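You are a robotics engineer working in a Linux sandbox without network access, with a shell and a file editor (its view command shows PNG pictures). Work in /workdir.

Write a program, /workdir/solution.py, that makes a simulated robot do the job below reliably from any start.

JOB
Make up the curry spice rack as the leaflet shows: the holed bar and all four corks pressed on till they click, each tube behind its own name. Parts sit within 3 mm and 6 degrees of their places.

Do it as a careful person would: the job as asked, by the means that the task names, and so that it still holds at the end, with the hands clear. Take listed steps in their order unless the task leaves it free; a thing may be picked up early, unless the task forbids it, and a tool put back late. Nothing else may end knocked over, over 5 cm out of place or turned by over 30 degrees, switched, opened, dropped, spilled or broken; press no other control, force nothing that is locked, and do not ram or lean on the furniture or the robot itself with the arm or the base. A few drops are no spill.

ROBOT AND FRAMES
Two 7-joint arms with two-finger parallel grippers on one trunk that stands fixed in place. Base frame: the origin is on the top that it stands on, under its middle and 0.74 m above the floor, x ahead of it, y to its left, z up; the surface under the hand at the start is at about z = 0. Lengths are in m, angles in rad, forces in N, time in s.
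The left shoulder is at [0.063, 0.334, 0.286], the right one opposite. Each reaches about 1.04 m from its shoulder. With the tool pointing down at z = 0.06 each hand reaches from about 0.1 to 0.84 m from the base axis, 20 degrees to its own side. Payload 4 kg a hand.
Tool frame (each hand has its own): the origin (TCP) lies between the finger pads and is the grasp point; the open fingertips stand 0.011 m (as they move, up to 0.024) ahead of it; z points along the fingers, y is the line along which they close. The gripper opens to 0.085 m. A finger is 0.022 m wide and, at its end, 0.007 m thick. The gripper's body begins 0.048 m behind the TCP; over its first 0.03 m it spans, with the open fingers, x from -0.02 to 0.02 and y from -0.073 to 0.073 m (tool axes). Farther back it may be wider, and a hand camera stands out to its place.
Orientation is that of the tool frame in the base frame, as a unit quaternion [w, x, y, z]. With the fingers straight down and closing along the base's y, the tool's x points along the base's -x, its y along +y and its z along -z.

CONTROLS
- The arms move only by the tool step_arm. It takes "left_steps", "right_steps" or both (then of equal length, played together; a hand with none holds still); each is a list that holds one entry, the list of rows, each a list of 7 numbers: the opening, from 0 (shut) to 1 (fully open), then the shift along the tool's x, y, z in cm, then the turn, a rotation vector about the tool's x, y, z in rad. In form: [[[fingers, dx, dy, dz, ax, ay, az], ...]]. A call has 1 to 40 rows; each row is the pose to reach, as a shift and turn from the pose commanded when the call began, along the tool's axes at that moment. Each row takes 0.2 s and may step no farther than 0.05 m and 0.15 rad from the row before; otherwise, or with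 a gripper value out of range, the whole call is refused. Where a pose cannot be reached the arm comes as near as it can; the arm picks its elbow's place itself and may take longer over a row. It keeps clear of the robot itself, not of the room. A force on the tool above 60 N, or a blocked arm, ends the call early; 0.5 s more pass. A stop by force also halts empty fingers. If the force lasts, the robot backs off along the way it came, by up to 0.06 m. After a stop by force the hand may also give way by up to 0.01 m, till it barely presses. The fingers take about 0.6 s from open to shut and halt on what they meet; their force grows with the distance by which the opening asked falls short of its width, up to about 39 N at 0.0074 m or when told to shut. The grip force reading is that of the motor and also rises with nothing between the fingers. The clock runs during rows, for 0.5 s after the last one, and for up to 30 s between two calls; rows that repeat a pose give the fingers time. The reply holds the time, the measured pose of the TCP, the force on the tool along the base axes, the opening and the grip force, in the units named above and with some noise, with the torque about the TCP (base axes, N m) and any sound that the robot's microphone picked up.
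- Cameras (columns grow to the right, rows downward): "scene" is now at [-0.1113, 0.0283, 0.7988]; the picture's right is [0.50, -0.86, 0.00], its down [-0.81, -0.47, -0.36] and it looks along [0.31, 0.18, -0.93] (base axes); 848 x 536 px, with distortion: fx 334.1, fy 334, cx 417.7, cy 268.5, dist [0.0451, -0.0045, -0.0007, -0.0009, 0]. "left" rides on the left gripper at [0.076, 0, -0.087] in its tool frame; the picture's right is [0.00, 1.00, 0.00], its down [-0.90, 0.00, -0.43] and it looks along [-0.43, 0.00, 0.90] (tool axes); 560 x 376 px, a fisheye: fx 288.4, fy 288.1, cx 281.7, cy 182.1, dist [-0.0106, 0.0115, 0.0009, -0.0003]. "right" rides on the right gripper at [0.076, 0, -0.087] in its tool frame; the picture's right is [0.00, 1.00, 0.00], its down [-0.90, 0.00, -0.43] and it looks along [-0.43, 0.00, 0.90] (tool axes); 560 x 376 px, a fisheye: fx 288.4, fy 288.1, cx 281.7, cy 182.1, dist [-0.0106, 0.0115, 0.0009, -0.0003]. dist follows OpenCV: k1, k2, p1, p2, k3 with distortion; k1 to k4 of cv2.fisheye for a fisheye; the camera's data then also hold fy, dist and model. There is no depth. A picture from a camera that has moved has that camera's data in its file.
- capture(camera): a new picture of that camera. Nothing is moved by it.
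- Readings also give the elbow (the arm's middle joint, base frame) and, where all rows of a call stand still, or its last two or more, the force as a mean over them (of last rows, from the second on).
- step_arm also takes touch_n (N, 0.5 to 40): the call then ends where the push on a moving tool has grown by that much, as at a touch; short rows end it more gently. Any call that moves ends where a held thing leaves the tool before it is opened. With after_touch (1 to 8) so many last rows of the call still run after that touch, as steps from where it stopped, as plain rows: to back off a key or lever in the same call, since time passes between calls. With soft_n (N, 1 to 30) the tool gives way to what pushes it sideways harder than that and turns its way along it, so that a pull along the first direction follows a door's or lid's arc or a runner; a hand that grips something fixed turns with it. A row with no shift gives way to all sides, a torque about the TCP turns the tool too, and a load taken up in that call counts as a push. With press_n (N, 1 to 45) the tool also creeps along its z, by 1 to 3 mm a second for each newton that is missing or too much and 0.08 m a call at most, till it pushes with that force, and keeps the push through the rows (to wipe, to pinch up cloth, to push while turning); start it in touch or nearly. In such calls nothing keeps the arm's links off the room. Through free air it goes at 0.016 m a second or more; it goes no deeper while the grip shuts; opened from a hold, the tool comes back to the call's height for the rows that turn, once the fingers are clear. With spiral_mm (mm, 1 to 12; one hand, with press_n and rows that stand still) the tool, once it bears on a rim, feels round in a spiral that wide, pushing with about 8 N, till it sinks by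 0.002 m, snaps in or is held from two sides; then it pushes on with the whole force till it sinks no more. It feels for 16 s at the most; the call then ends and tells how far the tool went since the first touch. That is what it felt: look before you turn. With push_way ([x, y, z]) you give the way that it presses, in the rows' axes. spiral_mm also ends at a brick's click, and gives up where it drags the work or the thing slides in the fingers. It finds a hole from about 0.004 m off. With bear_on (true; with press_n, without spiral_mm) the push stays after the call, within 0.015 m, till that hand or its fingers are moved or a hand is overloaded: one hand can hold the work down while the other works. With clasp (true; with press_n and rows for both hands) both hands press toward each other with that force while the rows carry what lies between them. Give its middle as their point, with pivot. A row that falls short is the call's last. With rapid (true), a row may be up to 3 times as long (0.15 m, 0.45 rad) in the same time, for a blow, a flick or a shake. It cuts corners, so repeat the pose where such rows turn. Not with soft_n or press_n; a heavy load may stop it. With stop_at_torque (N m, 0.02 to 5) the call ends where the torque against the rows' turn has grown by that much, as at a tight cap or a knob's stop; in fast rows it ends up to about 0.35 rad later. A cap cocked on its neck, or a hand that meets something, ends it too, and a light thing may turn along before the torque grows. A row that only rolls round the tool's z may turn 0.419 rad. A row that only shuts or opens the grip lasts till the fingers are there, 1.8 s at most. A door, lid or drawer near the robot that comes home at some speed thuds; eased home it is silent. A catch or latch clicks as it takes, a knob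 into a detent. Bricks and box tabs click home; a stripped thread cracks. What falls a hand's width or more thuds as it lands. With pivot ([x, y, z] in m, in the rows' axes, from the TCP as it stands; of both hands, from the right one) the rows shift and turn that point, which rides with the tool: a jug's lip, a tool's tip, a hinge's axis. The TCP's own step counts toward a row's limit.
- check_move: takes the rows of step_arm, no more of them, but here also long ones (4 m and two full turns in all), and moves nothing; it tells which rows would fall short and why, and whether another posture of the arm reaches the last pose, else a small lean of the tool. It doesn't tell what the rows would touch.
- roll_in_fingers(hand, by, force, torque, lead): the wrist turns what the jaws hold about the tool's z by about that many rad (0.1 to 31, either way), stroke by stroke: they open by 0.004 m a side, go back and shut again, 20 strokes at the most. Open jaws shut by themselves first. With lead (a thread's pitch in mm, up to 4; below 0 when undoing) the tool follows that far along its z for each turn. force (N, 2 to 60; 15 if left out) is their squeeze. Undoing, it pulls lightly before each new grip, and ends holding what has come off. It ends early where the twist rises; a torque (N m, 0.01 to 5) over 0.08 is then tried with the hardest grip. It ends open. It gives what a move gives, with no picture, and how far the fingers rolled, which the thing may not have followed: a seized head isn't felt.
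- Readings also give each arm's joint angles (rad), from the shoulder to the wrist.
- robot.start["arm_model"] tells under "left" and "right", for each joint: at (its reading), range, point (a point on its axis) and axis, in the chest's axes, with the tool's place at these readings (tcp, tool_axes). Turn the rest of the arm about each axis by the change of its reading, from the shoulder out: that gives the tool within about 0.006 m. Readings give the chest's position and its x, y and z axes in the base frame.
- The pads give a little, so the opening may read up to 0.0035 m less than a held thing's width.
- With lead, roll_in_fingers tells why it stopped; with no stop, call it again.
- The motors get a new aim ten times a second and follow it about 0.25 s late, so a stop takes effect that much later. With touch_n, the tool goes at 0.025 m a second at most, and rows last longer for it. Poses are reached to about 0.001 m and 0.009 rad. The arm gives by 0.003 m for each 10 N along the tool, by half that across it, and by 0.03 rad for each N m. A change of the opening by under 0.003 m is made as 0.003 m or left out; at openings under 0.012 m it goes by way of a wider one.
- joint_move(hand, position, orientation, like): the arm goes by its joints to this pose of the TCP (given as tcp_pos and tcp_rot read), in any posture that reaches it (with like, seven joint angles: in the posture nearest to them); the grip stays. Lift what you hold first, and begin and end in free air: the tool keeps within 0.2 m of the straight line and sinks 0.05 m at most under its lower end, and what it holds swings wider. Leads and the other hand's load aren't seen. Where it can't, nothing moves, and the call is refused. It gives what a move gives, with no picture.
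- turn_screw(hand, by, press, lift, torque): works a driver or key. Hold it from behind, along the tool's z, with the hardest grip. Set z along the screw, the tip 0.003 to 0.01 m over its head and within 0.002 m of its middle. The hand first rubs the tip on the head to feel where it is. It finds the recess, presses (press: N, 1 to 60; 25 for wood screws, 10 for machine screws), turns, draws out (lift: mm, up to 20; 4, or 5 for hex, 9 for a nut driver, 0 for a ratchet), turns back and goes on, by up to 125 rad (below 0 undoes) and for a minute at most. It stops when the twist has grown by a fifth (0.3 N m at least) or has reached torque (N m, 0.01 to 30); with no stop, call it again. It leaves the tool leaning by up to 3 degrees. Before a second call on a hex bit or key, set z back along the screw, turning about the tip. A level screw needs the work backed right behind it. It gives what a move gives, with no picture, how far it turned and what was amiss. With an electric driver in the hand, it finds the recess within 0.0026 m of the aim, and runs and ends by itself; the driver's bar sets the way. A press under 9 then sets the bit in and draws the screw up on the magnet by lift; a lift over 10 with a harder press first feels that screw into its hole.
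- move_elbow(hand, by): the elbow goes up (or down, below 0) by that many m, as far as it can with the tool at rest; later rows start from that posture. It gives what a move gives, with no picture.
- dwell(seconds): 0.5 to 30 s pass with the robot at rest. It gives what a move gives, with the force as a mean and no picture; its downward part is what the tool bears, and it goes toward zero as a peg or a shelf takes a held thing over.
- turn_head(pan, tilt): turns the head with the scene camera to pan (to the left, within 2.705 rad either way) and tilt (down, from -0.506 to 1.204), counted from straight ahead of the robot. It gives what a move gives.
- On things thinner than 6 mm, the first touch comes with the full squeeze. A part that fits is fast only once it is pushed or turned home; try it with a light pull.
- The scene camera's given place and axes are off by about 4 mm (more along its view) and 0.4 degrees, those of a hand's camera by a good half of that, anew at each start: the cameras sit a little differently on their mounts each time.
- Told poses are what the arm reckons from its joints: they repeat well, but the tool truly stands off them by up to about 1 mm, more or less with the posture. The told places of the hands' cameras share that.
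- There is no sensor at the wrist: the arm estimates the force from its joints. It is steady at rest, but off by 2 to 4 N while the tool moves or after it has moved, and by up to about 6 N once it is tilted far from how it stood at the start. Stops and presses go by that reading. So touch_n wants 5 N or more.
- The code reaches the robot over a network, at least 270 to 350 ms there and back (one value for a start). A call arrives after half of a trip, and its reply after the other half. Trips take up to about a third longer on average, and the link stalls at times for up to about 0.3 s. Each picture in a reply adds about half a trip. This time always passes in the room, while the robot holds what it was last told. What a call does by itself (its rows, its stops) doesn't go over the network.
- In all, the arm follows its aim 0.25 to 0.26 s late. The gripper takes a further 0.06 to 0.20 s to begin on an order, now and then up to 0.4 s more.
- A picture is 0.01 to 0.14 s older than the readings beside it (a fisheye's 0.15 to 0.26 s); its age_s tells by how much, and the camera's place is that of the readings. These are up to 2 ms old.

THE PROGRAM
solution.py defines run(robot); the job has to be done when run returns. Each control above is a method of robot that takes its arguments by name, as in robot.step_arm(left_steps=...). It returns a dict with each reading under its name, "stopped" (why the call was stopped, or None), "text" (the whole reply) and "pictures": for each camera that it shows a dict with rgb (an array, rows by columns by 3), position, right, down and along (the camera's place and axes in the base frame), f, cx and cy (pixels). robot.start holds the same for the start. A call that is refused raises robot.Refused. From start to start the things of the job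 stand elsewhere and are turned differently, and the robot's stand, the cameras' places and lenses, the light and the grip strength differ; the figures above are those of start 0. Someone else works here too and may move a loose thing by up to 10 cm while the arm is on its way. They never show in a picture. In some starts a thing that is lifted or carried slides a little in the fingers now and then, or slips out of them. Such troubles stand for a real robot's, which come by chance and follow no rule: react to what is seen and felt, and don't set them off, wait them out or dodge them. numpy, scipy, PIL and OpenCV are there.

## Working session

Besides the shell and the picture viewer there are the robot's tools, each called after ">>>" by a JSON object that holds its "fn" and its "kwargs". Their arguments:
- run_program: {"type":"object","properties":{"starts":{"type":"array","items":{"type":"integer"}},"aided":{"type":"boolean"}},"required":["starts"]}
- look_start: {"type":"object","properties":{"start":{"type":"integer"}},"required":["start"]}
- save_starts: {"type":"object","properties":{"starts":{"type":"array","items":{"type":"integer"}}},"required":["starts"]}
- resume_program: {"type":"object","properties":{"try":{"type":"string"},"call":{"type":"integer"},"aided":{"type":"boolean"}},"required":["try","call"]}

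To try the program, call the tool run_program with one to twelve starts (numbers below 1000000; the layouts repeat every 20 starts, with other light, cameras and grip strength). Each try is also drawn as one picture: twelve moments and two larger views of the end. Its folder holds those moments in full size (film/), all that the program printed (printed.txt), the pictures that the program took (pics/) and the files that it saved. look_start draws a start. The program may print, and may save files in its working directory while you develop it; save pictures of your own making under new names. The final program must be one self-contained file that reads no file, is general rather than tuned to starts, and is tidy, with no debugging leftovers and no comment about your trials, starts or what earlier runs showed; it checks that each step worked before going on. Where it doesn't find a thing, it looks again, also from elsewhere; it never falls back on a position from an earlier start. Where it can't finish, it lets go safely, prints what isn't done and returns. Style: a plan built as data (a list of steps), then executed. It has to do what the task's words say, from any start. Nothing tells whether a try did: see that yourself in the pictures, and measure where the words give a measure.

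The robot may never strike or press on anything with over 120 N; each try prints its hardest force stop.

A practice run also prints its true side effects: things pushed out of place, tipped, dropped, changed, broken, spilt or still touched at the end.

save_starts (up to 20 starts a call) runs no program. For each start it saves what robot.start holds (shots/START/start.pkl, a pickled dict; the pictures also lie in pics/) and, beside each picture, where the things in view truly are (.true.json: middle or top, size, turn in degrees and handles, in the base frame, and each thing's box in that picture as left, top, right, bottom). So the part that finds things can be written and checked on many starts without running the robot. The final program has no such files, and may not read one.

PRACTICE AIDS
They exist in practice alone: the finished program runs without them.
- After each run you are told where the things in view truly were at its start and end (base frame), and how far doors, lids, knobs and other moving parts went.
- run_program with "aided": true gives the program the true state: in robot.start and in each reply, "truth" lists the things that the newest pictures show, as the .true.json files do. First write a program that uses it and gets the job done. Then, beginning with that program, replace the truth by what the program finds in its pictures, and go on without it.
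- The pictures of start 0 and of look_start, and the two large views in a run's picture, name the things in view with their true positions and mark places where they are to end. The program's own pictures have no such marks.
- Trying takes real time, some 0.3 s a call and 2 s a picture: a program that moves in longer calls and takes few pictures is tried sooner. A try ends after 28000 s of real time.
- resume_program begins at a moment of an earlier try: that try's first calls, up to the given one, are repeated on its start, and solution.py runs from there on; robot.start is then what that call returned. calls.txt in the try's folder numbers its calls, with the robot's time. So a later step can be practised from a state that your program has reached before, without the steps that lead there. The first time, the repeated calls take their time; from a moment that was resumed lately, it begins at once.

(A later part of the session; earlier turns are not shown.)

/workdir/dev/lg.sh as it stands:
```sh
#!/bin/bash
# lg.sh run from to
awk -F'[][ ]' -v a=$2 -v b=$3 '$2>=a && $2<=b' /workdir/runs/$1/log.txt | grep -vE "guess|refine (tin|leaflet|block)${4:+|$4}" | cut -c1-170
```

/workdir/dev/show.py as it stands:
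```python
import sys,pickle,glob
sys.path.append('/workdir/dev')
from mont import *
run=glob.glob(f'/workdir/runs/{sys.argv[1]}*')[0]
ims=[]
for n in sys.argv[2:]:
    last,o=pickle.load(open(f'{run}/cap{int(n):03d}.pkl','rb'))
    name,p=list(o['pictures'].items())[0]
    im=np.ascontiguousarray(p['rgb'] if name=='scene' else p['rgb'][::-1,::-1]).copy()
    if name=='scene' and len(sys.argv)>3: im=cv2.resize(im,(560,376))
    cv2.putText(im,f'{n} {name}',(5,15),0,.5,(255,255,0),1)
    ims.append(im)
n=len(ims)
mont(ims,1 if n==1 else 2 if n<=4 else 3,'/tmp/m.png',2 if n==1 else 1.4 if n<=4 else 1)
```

>>> {"fn": "run_program", "kwargs": {"starts": [20,21,22,24,25,27], "aided": true}}

```text
start 20: the program crashed; ended at 689 s after 356 calls; force stops 0; side effects: none; picture: runs/012_start20/film.png
truly, at the start (base frame, m): spice rack middle [0.104, 0.158, 0.04], turned -80.0 degrees; turmeric tube middle [0.156, -0.136, 0.063], turned -116.0 degrees; chilli tube middle [0.203, -0.043, 0.063], turned -116.0 degrees; cumin tube middle [0.133, -0.183, 0.063], turned -116.0 degrees; cardamom tube middle [0.18, -0.09, 0.063], turned -116.0 degrees; holed bar middle [0.241, 0.369, 0.006], turned 168.0 degrees; cork stopper middle [0.197, 0.167, 0.013], turned -166.0 degrees; cork stopper middle [0.288, 0.159, 0.013], turned -63.0 degrees; cork stopper middle [0.204, 0.074, 0.013], turned -134.0 degrees; cork stopper middle [0.286, 0.235, 0.013], turned -91.0 degrees; leaflet middle [0.475, 0.104, 0.133], turned -87.0 degrees; chilli storage tin middle [0.504, 0.53, 0.06], turned -94.0 degrees; cumin storage tin middle [0.501, -0.23, 0.06], turned -96.0 degrees; turmeric storage tin middle [0.513, 0.65, 0.06], turned -85.0 degrees; cardamom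 storage tin middle [0.502, -0.35, 0.06], turned -96.0 degrees; filling block middle [0.168, -0.113, 0.015], turned -116.0 degrees
truly, at the end (base frame, m): 
53 SETBACK things round the bar are no longer as they were
67 SETBACK once the bar slipped out of the fingers
67 SETBACK the bar slipped out of the fingers
70 DROPPED bar [([0.26, 0.368, 0.006], 0)]
94 SETBACK once the bar slipped out of the fingers
94 SETBACK the bar slipped out of the fingers
97 DROPPED bar [([0.273, 0.356, 0.006], 0)]
130 SETBACK once the bar slipped out of the fingers
130 SETBACK the bar slipped out of the fingers
133 DROPPED bar []
191 SETBACK once the bar slipped out of the fingers
191 SETBACK the bar slipped out of the fingers
194 DROPPED bar [([0.278, 0.01, 0.006], 180)]
250 SETBACK the bar doesn't click
264 SETBACK the bar doesn't click
278 SETBACK the bar doesn't click
292 SETBACK the bar doesn't click
306 SETBACK the bar doesn't click
320 SETBACK the bar doesn't click
334 SETBACK the bar doesn't click
348 SETBACK the bar doesn't click
Stopped, as the bar doesn't click. Not done: press the bar on
Traceback (most recent call last):
  File "solution.py", line 1724, in run
    robot.verdict()  # DEV
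    ~~~~~~~~~~~~~^^
  File "solution.py", line 1757, in verdict
    r = [t for t in TRUTH if 'rack' in t['name']][0]
        ~~~~~~~~~~~~~~~~~~~~~~~~~~~~~~~~~~~~~~~~~^^^
IndexError: list index out of range

start 21: the program ran to its end; ended at 185 s after 83 calls; force stops 0; side effects: none; picture: runs/012_start21/film.png
truly, at the start (base frame, m): spice rack middle [0.252, 0.053, 0.04], turned 140.0 degrees; turmeric tube middle [0.359, -0.207, 0.063], turned -100.0 degrees; chilli tube middle [0.377, -0.104, 0.063], turned -100.0 degrees; cumin tube middle [0.35, -0.258, 0.063], turned -100.0 degrees; cardamom tube middle [0.368, -0.156, 0.063], turned -100.0 degrees; holed bar middle [0.406, 0.207, 0.006], turned 91.0 degrees; cork stopper middle [0.174, 0.258, 0.013], turned 113.0 degrees; cork stopper middle [0.287, 0.306, 0.013], turned -124.0 degrees; cork stopper middle [0.294, 0.181, 0.013], turned -157.0 degrees; cork stopper middle [0.314, 0.416, 0.013], turned -157.0 degrees; chilli storage tin middle [0.654, 0.48, 0.06], turned -94.0 degrees; leaflet middle [0.592, 0.051, 0.133], turned -84.0 degrees; filling block middle [0.363, -0.181, 0.015], turned -100.0 degrees; turmeric storage tin middle [0.663, 0.6, 0.06], turned -85.0 degrees; cumin storage tin middle [0.651, -0.28, 0.06], turned -96.0 degrees
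truly, at the end (base frame, m): spice rack middle [0.252, 0.053, 0.04], turned 140.0 degrees; turmeric tube middle [0.359, -0.207, 0.063], turned -100.0 degrees; chilli tube middle [0.377, -0.104, 0.063], turned -100.0 degrees; cumin tube middle [0.35, -0.258, 0.063], turned -100.0 degrees; cardamom tube middle [0.368, -0.156, 0.063], turned -100.0 degrees; holed bar middle [0.305, 0.108, 0.006], turned 135.0 degrees; cork stopper middle [0.174, 0.258, 0.013], turned 113.0 degrees; cork stopper middle [0.287, 0.306, 0.013], turned -124.0 degrees; cork stopper middle [0.294, 0.181, 0.013], turned -157.0 degrees; cork stopper middle [0.314, 0.416, 0.013], turned -157.0 degrees
59 SETBACK once the bar slipped out of the fingers
59 SETBACK the bar slipped out of the fingers
62 DROPPED bar [([0.305, 0.108, 0.006], 0)]
75 SETBACK no hand can take the bar as it lies
76 SETBACK no hand can take the bar as it lies
77 SETBACK no hand can take the bar as it lies
78 SETBACK no hand can take the bar as it lies
79 SETBACK no hand can take the bar as it lies
80 SETBACK no hand can take the bar as it lies
81 SETBACK no hand can take the bar as it lies
Stopped, as no hand can take the bar as it lies. Not done: put the bar on the posts; press the bar on
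82 VERDICT BAD [103.6 232.3 182.2 342.3 293.  200.3 182.8 172.  169.4] snaps 0 cpu 20

start 22: the program ran to its end; ended at 155 s after 78 calls; force stops 0; side effects: none; picture: runs/012_start22/film.png
truly, at the start (base frame, m): spice rack middle [0.307, 0.115, 0.04], turned -90.0 degrees; turmeric tube middle [0.381, -0.208, 0.063], turned -57.0 degrees; chilli tube middle [0.325, -0.121, 0.063], turned -57.0 degrees; cumin tube middle [0.409, -0.252, 0.063], turned -57.0 degrees; cardamom tube middle [0.353, -0.165, 0.063], turned -57.0 degrees; holed bar middle [0.37, 0.369, 0.006], turned 11.0 degrees; cork stopper middle [0.18, 0.066, 0.013], turned 61.0 degrees; cork stopper middle [0.343, 0.265, 0.013], turned -104.0 degrees; cork stopper middle [0.213, 0.229, 0.013], turned -169.0 degrees; cork stopper middle [0.428, 0.186, 0.013], turned -40.0 degrees; filling block middle [0.367, -0.187, 0.015], turned -57.0 degrees; leaflet middle [0.622, 0.121, 0.133], turned -87.0 degrees; cumin storage tin middle [0.651, -0.28, 0.06], turned -96.0 degrees; cardamom storage tin middle [0.652, -0.4, 0.06], turned -96.0 degrees; chilli storage tin middle [0.654, 0.48, 0.06], turned -94.0 degrees
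truly, at the end (base frame, m): spice rack middle [0.307, 0.115, 0.04], turned -90.0 degrees; turmeric tube middle [0.381, -0.208, 0.063], turned -57.0 degrees; chilli tube middle [0.325, -0.121, 0.063], turned -57.0 degrees; cumin tube middle [0.409, -0.252, 0.063], turned -57.0 degrees; cardamom tube middle [0.353, -0.165, 0.063], turned -57.0 degrees; holed bar middle [0.307, 0.115, 0.076], turned -90.0 degrees; cork stopper middle [0.18, 0.066, 0.013], turned 61.0 degrees; cork stopper middle [0.343, 0.265, 0.013], turned -104.0 degrees; cork stopper middle [0.213, 0.229, 0.013], turned -169.0 degrees; cork stopper middle [0.428, 0.186, 0.013], turned -40.0 degrees
The rack is made up: the bar and the four corks have clicked.
78 VERDICT BAD [  0.  387.2 255.7 362.7 227.8 151.5 174.2 173.3 170.8] snaps 1 cpu 10

start 24: the program ran to its end; ended at 200 s after 85 calls; force stops 0; side effects: none; picture: runs/012_start24/film.png
truly, at the start (base frame, m): spice rack middle [0.141, 0.022, 0.04], turned -96.0 degrees; turmeric tube middle [0.262, -0.246, 0.063], turned -123.0 degrees; chilli tube middle [0.319, -0.159, 0.063], turned -123.0 degrees; cumin tube middle [0.234, -0.29, 0.063], turned -123.0 degrees; cardamom tube middle [0.291, -0.203, 0.063], turned -123.0 degrees; holed bar middle [0.252, 0.22, 0.006], turned -85.0 degrees; cork stopper middle [0.045, -0.081, 0.013], turned 53.0 degrees; cork stopper middle [0.056, 0.2, 0.013], turned 98.0 degrees; cork stopper middle [0.345, 0.165, 0.013], turned -116.0 degrees; cork stopper middle [0.282, -0.039, 0.013], turned -30.0 degrees; leaflet middle [0.484, 0.004, 0.133], turned -89.0 degrees; cumin storage tin middle [0.501, -0.38, 0.06], turned -96.0 degrees; filling block middle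 [0.277, -0.225, 0.015], turned -123.0 degrees; cardamom storage tin middle [0.502, -0.5, 0.06], turned -96.0 degrees; chilli storage tin middle [0.504, 0.38, 0.06], turned -94.0 degrees
truly, at the end (base frame, m): spice rack middle [0.141, 0.022, 0.04], turned -96.0 degrees; turmeric tube middle [0.262, -0.246, 0.063], turned -123.0 degrees; chilli tube middle [0.319, -0.159, 0.063], turned -123.0 degrees; cumin tube middle [0.234, -0.29, 0.063], turned -123.0 degrees; cardamom tube middle [0.291, -0.203, 0.063], turned -123.0 degrees; holed bar middle [0.201, 0.015, 0.006], turned -96.0 degrees; cork stopper middle [0.045, -0.081, 0.013], turned 53.0 degrees; cork stopper middle [0.056, 0.2, 0.013], turned 98.0 degrees; cork stopper middle [0.345, 0.165, 0.013], turned -116.0 degrees; cork stopper middle [0.282, -0.039, 0.013], turned -30.0 degrees
60 SETBACK once the bar slipped out of the fingers
60 SETBACK the bar slipped out of the fingers
63 DROPPED bar [([0.201, 0.015, 0.006], 0)]
77 SETBACK no hand can take the bar as it lies
78 SETBACK no hand can take the bar as it lies
79 SETBACK no hand can take the bar as it lies
80 SETBACK no hand can take the bar as it lies
81 SETBACK no hand can take the bar as it lies
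82 SETBACK no hand can take the bar as it lies
83 SETBACK no hand can take the bar as it lies
Stopped, as no hand can take the bar as it lies. Not done: put the bar on the posts; press the bar on
84 VERDICT BAD [ 92.5 344.5 266.4 308.2 229.6 189.7 193.5 170.  152.5] snaps 0 cpu 19

start 25: the program ran to its end; ended at 480 s after 202 calls; force stops 0; side effects: none; picture: runs/012_start25/film.png
truly, at the start (base frame, m): spice rack middle [0.354, 0.029, 0.04], turned -47.0 degrees; turmeric tube middle [0.237, -0.253, 0.063], turned -125.0 degrees; chilli tube middle [0.297, -0.168, 0.063], turned -125.0 degrees; cumin tube middle [0.208, -0.296, 0.063], turned -125.0 degrees; cardamom tube middle [0.267, -0.21, 0.063], turned -125.0 degrees; holed bar middle [0.403, 0.256, 0.006], turned -87.0 degrees; cork stopper middle [0.177, 0.048, 0.013], turned -97.0 degrees; cork stopper middle [0.317, 0.205, 0.013], turned -15.0 degrees; cork stopper middle [0.462, 0.234, 0.013], turned -82.0 degrees; cork stopper middle [0.466, 0.16, 0.013], turned 175.0 degrees; cumin storage tin middle [0.651, -0.33, 0.06], turned -96.0 degrees; leaflet middle [0.61, 0.019, 0.133], turned -90.0 degrees; cardamom storage tin middle [0.652, -0.45, 0.06], turned -96.0 degrees; filling block middle [0.252, -0.232, 0.015], turned -125.0 degrees; chilli storage tin middle [0.654, 0.43, 0.06], turned -94.0 degrees
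truly, at the end (base frame, m): spice rack middle [0.354, 0.029, 0.04], turned -47.0 degrees; turmeric tube middle [0.237, -0.253, 0.063], turned -125.0 degrees; chilli tube middle [0.297, -0.168, 0.063], turned -125.0 degrees; cumin tube middle [0.208, -0.296, 0.063], turned -125.0 degrees; cardamom tube middle [0.267, -0.21, 0.063], turned -125.0 degrees; holed bar middle [0.299, -0.023, 0.006], turned -53.0 degrees; cork stopper middle [0.177, 0.048, 0.013], turned -97.0 degrees; cork stopper middle [0.317, 0.205, 0.013], turned -15.0 degrees; cork stopper middle [0.462, 0.234, 0.013], turned -82.0 degrees; cork stopper middle [0.466, 0.16, 0.013], turned 175.0 degrees
55 SETBACK the left hand didn't get through: stopped in row 5 (left hand): the held thing left the tool; the commanded po
57 SETBACK the bar slipped out of the fingers
60 DROPPED bar [([0.402, 0.256, 0.006], 0)]
92 SETBACK once the bar slipped out of the fingers
92 SETBACK the bar slipped out of the fingers
96 DROPPED bar [([0.408, 0.211, 0.006], 0)]
152 SETBACK the right hand didn't get through: stopped in row 5 (right hand): the held thing left the tool; the commanded 
154 SETBACK the bar slipped out of the fingers
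157 DROPPED bar [([0.42, -0.303, 0.006], 0)]
181 SETBACK once the bar slipped out of the fingers
181 SETBACK the bar slipped out of the fingers
184 DROPPED bar [([0.299, -0.023, 0.006], 0)]
197 SETBACK no hand can take the bar as it lies
198 SETBACK no hand can take the bar as it lies
Stopped, as no hand can take the bar as it lies. Not done: put the bar on the posts; press the bar on
199 VERDICT BAD [103.1 333.  215.5 349.4 234.1 176.2 199.6 209.3 219.5] snaps 0 cpu 50

start 27: the program ran to its end; ended at 181 s after 83 calls; force stops 0; side effects: none; picture: runs/012_start27/film.png
truly, at the start (base frame, m): spice rack middle [0.221, -0.012, 0.04], turned -82.0 degrees; turmeric tube middle [0.212, -0.35, 0.063], turned -117.0 degrees; chilli tube middle [0.259, -0.257, 0.063], turned -117.0 degrees; cumin tube middle [0.189, -0.396, 0.063], turned -117.0 degrees; cardamom tube middle [0.236, -0.303, 0.063], turned -117.0 degrees; holed bar middle [0.356, -0.076, 0.006], turned -62.0 degrees; cork stopper middle [0.041, 0.215, 0.013], turned -2.0 degrees; cork stopper middle [0.189, 0.161, 0.013], turned -132.0 degrees; cork stopper middle [0.29, 0.164, 0.013], turned 32.0 degrees; cork stopper middle [0.128, -0.006, 0.013], turned 171.0 degrees; leaflet middle [0.577, -0.143, 0.133], turned -93.0 degrees; cumin storage tin middle [0.601, -0.43, 0.06], turned -96.0 degrees; filling block middle [0.224, -0.326, 0.015], turned -117.0 degrees; cardamom storage tin middle [0.602, -0.55, 0.06], turned -96.0 degrees; chilli storage tin middle [0.604, 0.33, 0.06], turned -94.0 degrees
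truly, at the end (base frame, m): spice rack middle [0.221, -0.012, 0.04], turned -82.0 degrees; turmeric tube middle [0.212, -0.35, 0.063], turned -117.0 degrees; chilli tube middle [0.259, -0.257, 0.063], turned -117.0 degrees; cumin tube middle [0.189, -0.396, 0.063], turned -117.0 degrees; cardamom tube middle [0.236, -0.303, 0.063], turned -117.0 degrees; holed bar middle [0.285, -0.006, 0.006], turned -80.0 degrees; cork stopper middle [0.041, 0.215, 0.013], turned -2.0 degrees; cork stopper middle [0.189, 0.161, 0.013], turned -132.0 degrees; cork stopper middle [0.29, 0.164, 0.013], turned 32.0 degrees; cork stopper middle [0.128, -0.006, 0.013], turned 171.0 degrees
58 SETBACK once the bar slipped out of the fingers
58 SETBACK the bar slipped out of the fingers
61 DROPPED bar [([0.285, -0.006, 0.006], 0)]
75 SETBACK no hand can take the bar as it lies
76 SETBACK no hand can take the bar as it lies
77 SETBACK no hand can take the bar as it lies
78 SETBACK no hand can take the bar as it lies
79 SETBACK no hand can take the bar as it lies
80 SETBACK no hand can take the bar as it lies
81 SETBACK no hand can take the bar as it lies
Stopped, as no hand can take the bar as it lies. Not done: put the bar on the posts; press the bar on
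82 VERDICT BAD [ 95.  394.5 267.  366.9 234.8 150.9 146.  150.9 164.6] snaps 0 cpu 17
```

```bash
cd /workdir; dev/lg.sh 012_start25 92 160 "refine (cork|rack)"; echo; dev/lg.sh 012_start20 130 252 "refine (cork|rack)"; dev/lg.sh 012_start20 348 360
```

```text
[92 209s] STOPPED injected drop at row 3 of 9: the held thing left the tool
[92 209s] SETBACK once the bar slipped out of the fingers
[92 209s] SETBACK the bar slipped out of the fingers
[96 218s] DROPPED bar [([0.408, 0.211, 0.006], 0)]
[96 218s] seek tin q=0.44 at [0.676 0.557 0.06 ] d=[-0.1  0.1  0. ] r=[0. 0. 0.]
[106 240s]   seat bar q=0.29 at [0.354 0.029 0.076] d=[-0.2  0.1  0.1] r=[ 0.  -0.1 -0. ] ERR [ -54.1 -181.7   70.1] yaw 30.6 tilt 0/0.1
[106 240s] locate bar q=0.93 at [0.407 0.212 0.006] d=[-2.3 45.4 -0.3] r=[ -0.2   0.3 168.9] ERR [-0.9  0.8  0. ] yaw -0.5 tilt 0/0.0
[115 264s]   seat bar q=0.28 at [0.355 0.029 0.076] d=[ 0.6 -0.2  0.4] r=[-0.   0.1  0. ] ERR [ -53.3 -181.9   70.4] yaw 30.6 tilt 0/0.1
[115 264s] locate bar q=0.93 at [0.407 0.212 0.005] d=[ 0.6  0.3 11.3] r=[  0.  179.6  -9.6] ERR [-0.9  1.  -0.7] yaw -0.5 tilt 0/173.9
[117 274s] grasp right 3.73 [0.98 0.63 0.02 0.41 0.  ] [ 0.09  0.34  0.03 -0.49 -0.  ]
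[131 314s] seek tin q=0.50 at [ 0.647 -0.453  0.06 ] d=[0.1 0.  0. ] r=[0. 0. 0.]
[131 314s] seek tin q=0.48 at [0.676 0.557 0.06 ] d=[-0.1 -0.4  0. ] r=[0. 0. 0.]
[141 333s]   seat bar q=0.42 at [0.354 0.029 0.076] d=[0.2 0.2 0.1] r=[-0. -0.  0.] ERR [-65.7 329.4  70.1] yaw -46.3 tilt 0/0.0
[141 333s] locate bar q=0.95 at [ 0.419 -0.299  0.006] d=[ -0.7   1.1 -14.7] r=[173.8  -0.8  -0.3] ERR [-0.5  0.6 -0. ] yaw 0.5 tilt 0/0.0
[143 345s] grasp right 0.38 [ 0.09  0.36  0.02 -0.48  0.  ] [0.89 0.46 0.09 1.05 0.  ]
[146 350s] refine bar q=1.00 at [ 0.419 -0.299  0.006] d=[-0.  -0.1  0. ] r=[0. 0. 0.] ERR [-0.6  0.6 -0. ] yaw 0.6 tilt 0/0.0
[148 353s] refine bar q=0.99 at [ 0.419 -0.3    0.006] d=[-0.3 -0.6  0. ] r=[ 0.  0. -0.] ERR [-0.9 -0.  -0. ] yaw 0.6 tilt 0/0.0
[152 362s] STOPPED stopped in row 5 (right hand): the held thing left the tool; the commanded pose is now the measured one
[152 362s] SETBACK the right hand didn't get through: stopped in row 5 (right hand): the held thing left the tool; the commanded pose is now the measured one
[154 364s] SETBACK the bar slipped out of the fingers
[157 370s] DROPPED bar [([0.42, -0.303, 0.006], 0)]

[130 268s] STOPPED injected drop at row 1 of 13: the held thing left the tool
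[130 268s] SETBACK once the bar slipped out of the fingers
[130 268s] SETBACK the bar slipped out of the fingers
[133 273s] DROPPED bar []
[143 294s]   seat bar q=0.30 at [0.103 0.159 0.077] d=[-0.7  0.1  0.7] r=[0. 0. 0.]
[143 294s] locate bar q=0.91 at [0.299 0.386 0.006] d=[24.4 57.  11.8] r=[ -6.7 179.7  -0.3]
[152 316s]   seat bar q=0.37 at [0.103 0.158 0.077] d=[-0.3 -0.   0.5] r=[-0.  -0.1 -0. ]
[152 316s] locate bar q=0.87 at [0.299 0.385 0.006] d=[0.4 0.2 0.1] r=[   0.     5.5 -179.8]
[154 324s] grasp left 1.39 [ 0.17  0.26  0.02 -0.41  0.  ] [-1.17  0.61  0.03 -0.    0.  ]
[177 383s]   seat bar q=0.00 at [0.104 0.159 0.076] d=[0. 0. 0.] r=[0. 0. 0.]
[177 383s] locate bar q=0.86 at [ 0.3   -0.211  0.006] d=[ -0.1   0.4 -13.6] r=[-175.8    0.1   -0.1]
[180 398s] grasp right 1.72 [0.46 0.27 0.02 0.71 0.  ] [ 1.48  0.49  0.09 -0.14  0.  ]
[183 405s] refine bar q=0.89 at [ 0.3   -0.211  0.006] d=[ 0.2 -0.   0. ] r=[ 0.  0. -0.]
[185 407s] refine bar q=0.87 at [ 0.299 -0.211  0.006] d=[-0.8 -0.   0. ] r=[ 0.  0. -0.]
[191 421s] STOPPED injected drop at row 10 of 18: the held thing left the tool
[191 421s] SETBACK once the bar slipped out of the fingers
[191 421s] SETBACK the bar slipped out of the fingers
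[194 429s] DROPPED bar [([0.278, 0.01, 0.006], 180)]
[204 449s]   seat bar q=0.33 at [0.104 0.158 0.076] d=[ 0.  -0.5 -0.4] r=[-0. -0.  0.] ERR [-174.3  148.1   69.6] yaw 3.9 tilt 180/0.0
[204 449s] locate bar q=0.90 at [0.277 0.01  0.006] d=[ 18.8 -42.7  11.6] r=[  -0.6 -179.3    6.2] ERR [-0.7 -0.1  0.1] yaw 0.3 tilt 180/175.8
[213 472s]   seat bar q=0.28 at [0.104 0.158 0.076] d=[ 0.6 -0.2 -0.2] r=[ 0.  -0.1 -0. ] ERR [-173.7  148.4   69.8] yaw 3.9 tilt 180/0.1
[213 472s] locate bar q=0.83 at [0.277 0.01  0.006] d=[ -0.3   0.1 -12.1] r=[175.8   0.1   0.5] ERR [-0.5  0.1 -0. ] yaw 0.2 tilt 180/0.0
[217 490s] grasp right 3.5 [1.   0.4  0.02 0.28 0.  ] [ 1.48  0.49  0.09 -0.14  0.  ]
[220 498s] refine bar q=0.88 at [0.278 0.01  0.006] d=[ 0.2 -0.1  0. ] r=[ 0.  0. -0.] ERR [-0.4 -0.1 -0. ] yaw 0.1 tilt 180/0.0
[222 500s] refine bar q=0.87 at [0.277 0.01  0.006] d=[-0.3 -0.1  0. ] r=[ 0.  0. -0.] ERR [-0.7 -0.2 -0. ] yaw 0.1 tilt 180/0.0
[229 511s] held bar q=0.82 at [0.161 0.168 0.109] d=[-0.2 -0.4 -1. ] r=[-0.  -0.2 -0.5] ERR [-0.9  0.1  0.8] yaw -0.5 tilt 180/0.4 [0.82 0.75 0.73 0.23 0.26]
[231 513s] held bar q=0.85 at [0.163 0.169 0.107] d=[-0.2 -0.4 -0.8] r=[-0.   0.1 -0.7] ERR [-0.6 -0.2  0.1] yaw -0.1 tilt 180/0.1 [0.85 0.74 0.71 0.27 0.27]
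[233 519s] short 0.5 True [-0.6  1.4  0.3]
[236 522s]   seat bar q=0.83 at [0.105 0.158 0.076] d=[0.2 0.2 0.1] r=[-0.  -0.1  0. ]
[236 522s] STEP press the bar on
[243 531s] press 15 [-0.2 -3.5 15. ] [-0.2 -0.2  0. ] 0
[244 533s] press 20 [-0.1 -5.4 21. ] [-0.2 -0.2  0. ] 0
[245 534s] press 25 [-0.3 -6.7 25. ] [-0.2 -0.2  0. ] 0
[246 536s] press 30 [-0.1 -8.7 30.9] [-0.2 -0.2  0. ] 0
[247 537s] press 35 [ -0.1 -10.   34.6] [-0.2 -0.1  0. ] 0
[248 539s] press 40 [ -0.1 -11.2  38.6] [-0.2 -0.1  0. ] 0
[249 540s] press 45 [  0.1 -13.8  46.5] [-0.3 -0.1 -0.1] 0
[250 542s] SETBACK the bar doesn't click
[348 678s] SETBACK the bar doesn't click
```

View /workdir/runs/012_start20/film.png

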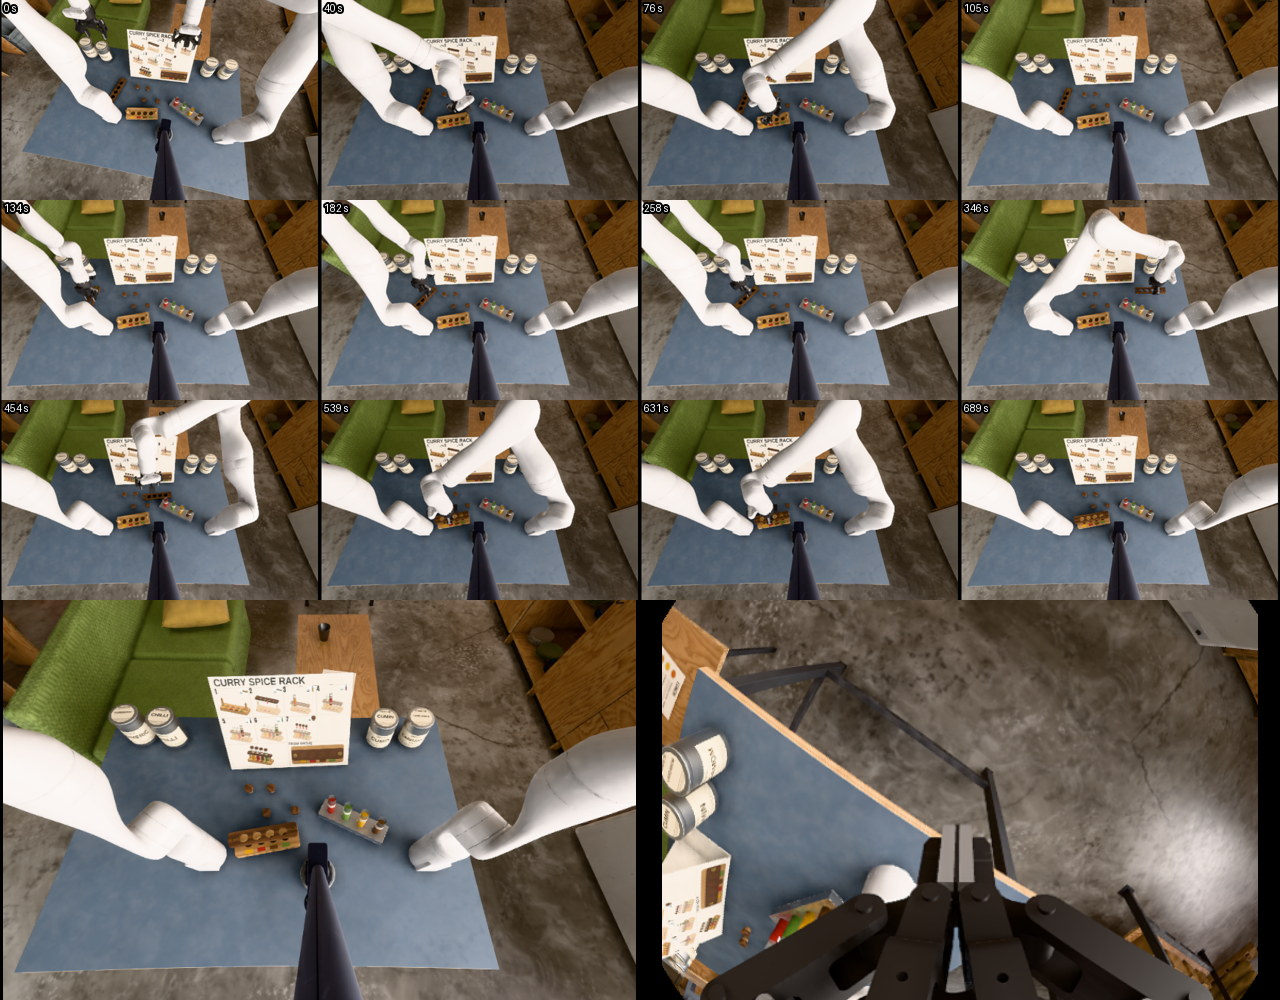

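```bash
cd /workdir; python3 dev/show.py 012_start20 183 185 220 222; grep -A25 -m1 "^\[115 " runs/012_start25/log.txt | cut -c11-60,100-200
```

```text
   guess bar q=0.90 at [0.407 0.212 0.006] d=[-1.94  0.8  0. ] yaw -0.4 tilt 0/0.0 score 0.91 gap 0.0078 False
   guess bar q=0.90 at [0.407 0.212 0.006] d=[-1.   0. ] yaw -0.4 tilt 0/0.0 score 0.91 gap 0.0078 False
   guess bar q=0.89 at [0.407 0.212 0.006] d=[-1.64  0.8  0. ] yaw -0.4 tilt 0/0.0 score 0.90 gap 0.0078 False
   guess bar q=0.89 at [0.407 0.212 0.006] d=[-1.94  0.8  0. ] yaw -0.4 tilt 0/0.0 score 0.90 gap 0.0078 False
   guess bar q=0.34 at [0.401 0.207 0.022] d=[ 1.72 -3.8 16. ] yaw 5.0 tilt 0/90.0 score 0.59 gap 0.0306 False
   guess bar q=0.33 at [0.401 0.206 0.022] d=[ 0.7  -4.7 16. ] yaw -32.6 tilt 0/90.0 score 0.59 gap 0.0307 False
   guess bar q=0.34 at [0.401 0.207 0.022] d=[ 0.51 -4.4 16. ] yaw -57.6 tilt 0/90.0 score 0.59 gap 0.0307 False
   guess bar q=0.32 at [0.4   0.209 0.022] d=[ 1.77 -2.3 16. ] yaw -43.1 tilt 0/90.0 score 0.58 gap 0.0310 False
   guess bar q=0.91 at [0.407 0.212 0.006] d=[-2.44  0.8 -0.3] yaw -0.4 tilt 0/0.1 score 0.80 gap 0.0078 True
   guess bar q=0.97 at [0.407 0.212 0.005] d=[-2.51  0.9 -0.7] yaw -0.4 tilt 0/176.7 score 0.80 gap 0.0072 True
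   guess bar q=0.91 at [0.407 0.212 0.006] d=[-2.74  0.8 -0.3] yaw -0.4 tilt 0/0.1 score 0.78 gap 0.0078 True
   guess bar q=0.99 at [0.407 0.212 0.005] d=[ 0.29  1.  -0.7] yaw -0.5 tilt 0/173.9 score 0.73 gap 0.0069 True
   guess bar q=0.98 at [0.407 0.212 0.005] d=[ 4.4   1.  -0.7] yaw -0.5 tilt 0/174.0 score 0.73 gap 0.0070 True
   guess bar q=0.35 at [0.403 0.236 0.009] d=[-1.92 24.5  2.8] yaw -1.5 tilt 0/23.5 score 0.68 gap 0.0060 True
   guess bar q=0.53 at [0.398 0.249 0.006] d=[-3. -9.7 37.8  0.2] yaw -0.3 tilt 0/0.9 score 0.67 gap 0.0092 True
   guess bar q=0.63 at [0.407 0.212 0.007] d=[  1.R [-1.1  0.7  0.6] yaw -0.6 tilt 0/19.2 score 0.67 gap 0.0069 True
   guess bar q=0.55 at [0.406 0.219 0.01 ] d=[-0.27  8.   3.6] yaw -1.3 tilt 0/159.4 score 0.66 gap 0.0065 True
   guess bar q=0.50 at [0.404 0.223 0.007] d=[-0.69 12.   0.9] yaw -0.1 tilt 0/21.2 score 0.66 gap 0.0071 True
   guess bar q=0.90 at [0.407 0.212 0.006] d=[  0.-1.4  0.8 -0.3] yaw -0.4 tilt 0/0.5 score 0.66 gap 0.0078 True
   guess bar q=0.36 at [0.403 0.236 0.009] d=[ 0.65.   2.8] yaw -1.0 tilt 0/21.3 score 0.64 gap 0.0060 True
   seat bar q=0.28 at [0.355 0.029 0.076] d=[ 0.6 .3 -181.9   70.4] yaw 30.6 tilt 0/0.1
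 locate bar q=0.93 at [0.407 0.212 0.005] d=[ 0.6 0.9  1.  -0.7] yaw -0.5 tilt 0/173.9
 grasp right 3.73 [0.98 0.63 0.02 0.41 0.  ] [ 0.0
 refine leaflet q=1.00 at [0.595 0.018 0.132] d=[0
 refine rack q=0.96 at [0.354 0.029 0.04 ] d=[-0. 3 0. ] yaw -0.1 tilt 0/0.0
 refine block q=0.89 at [ 0.248 -0.233  0.015] d=[
```

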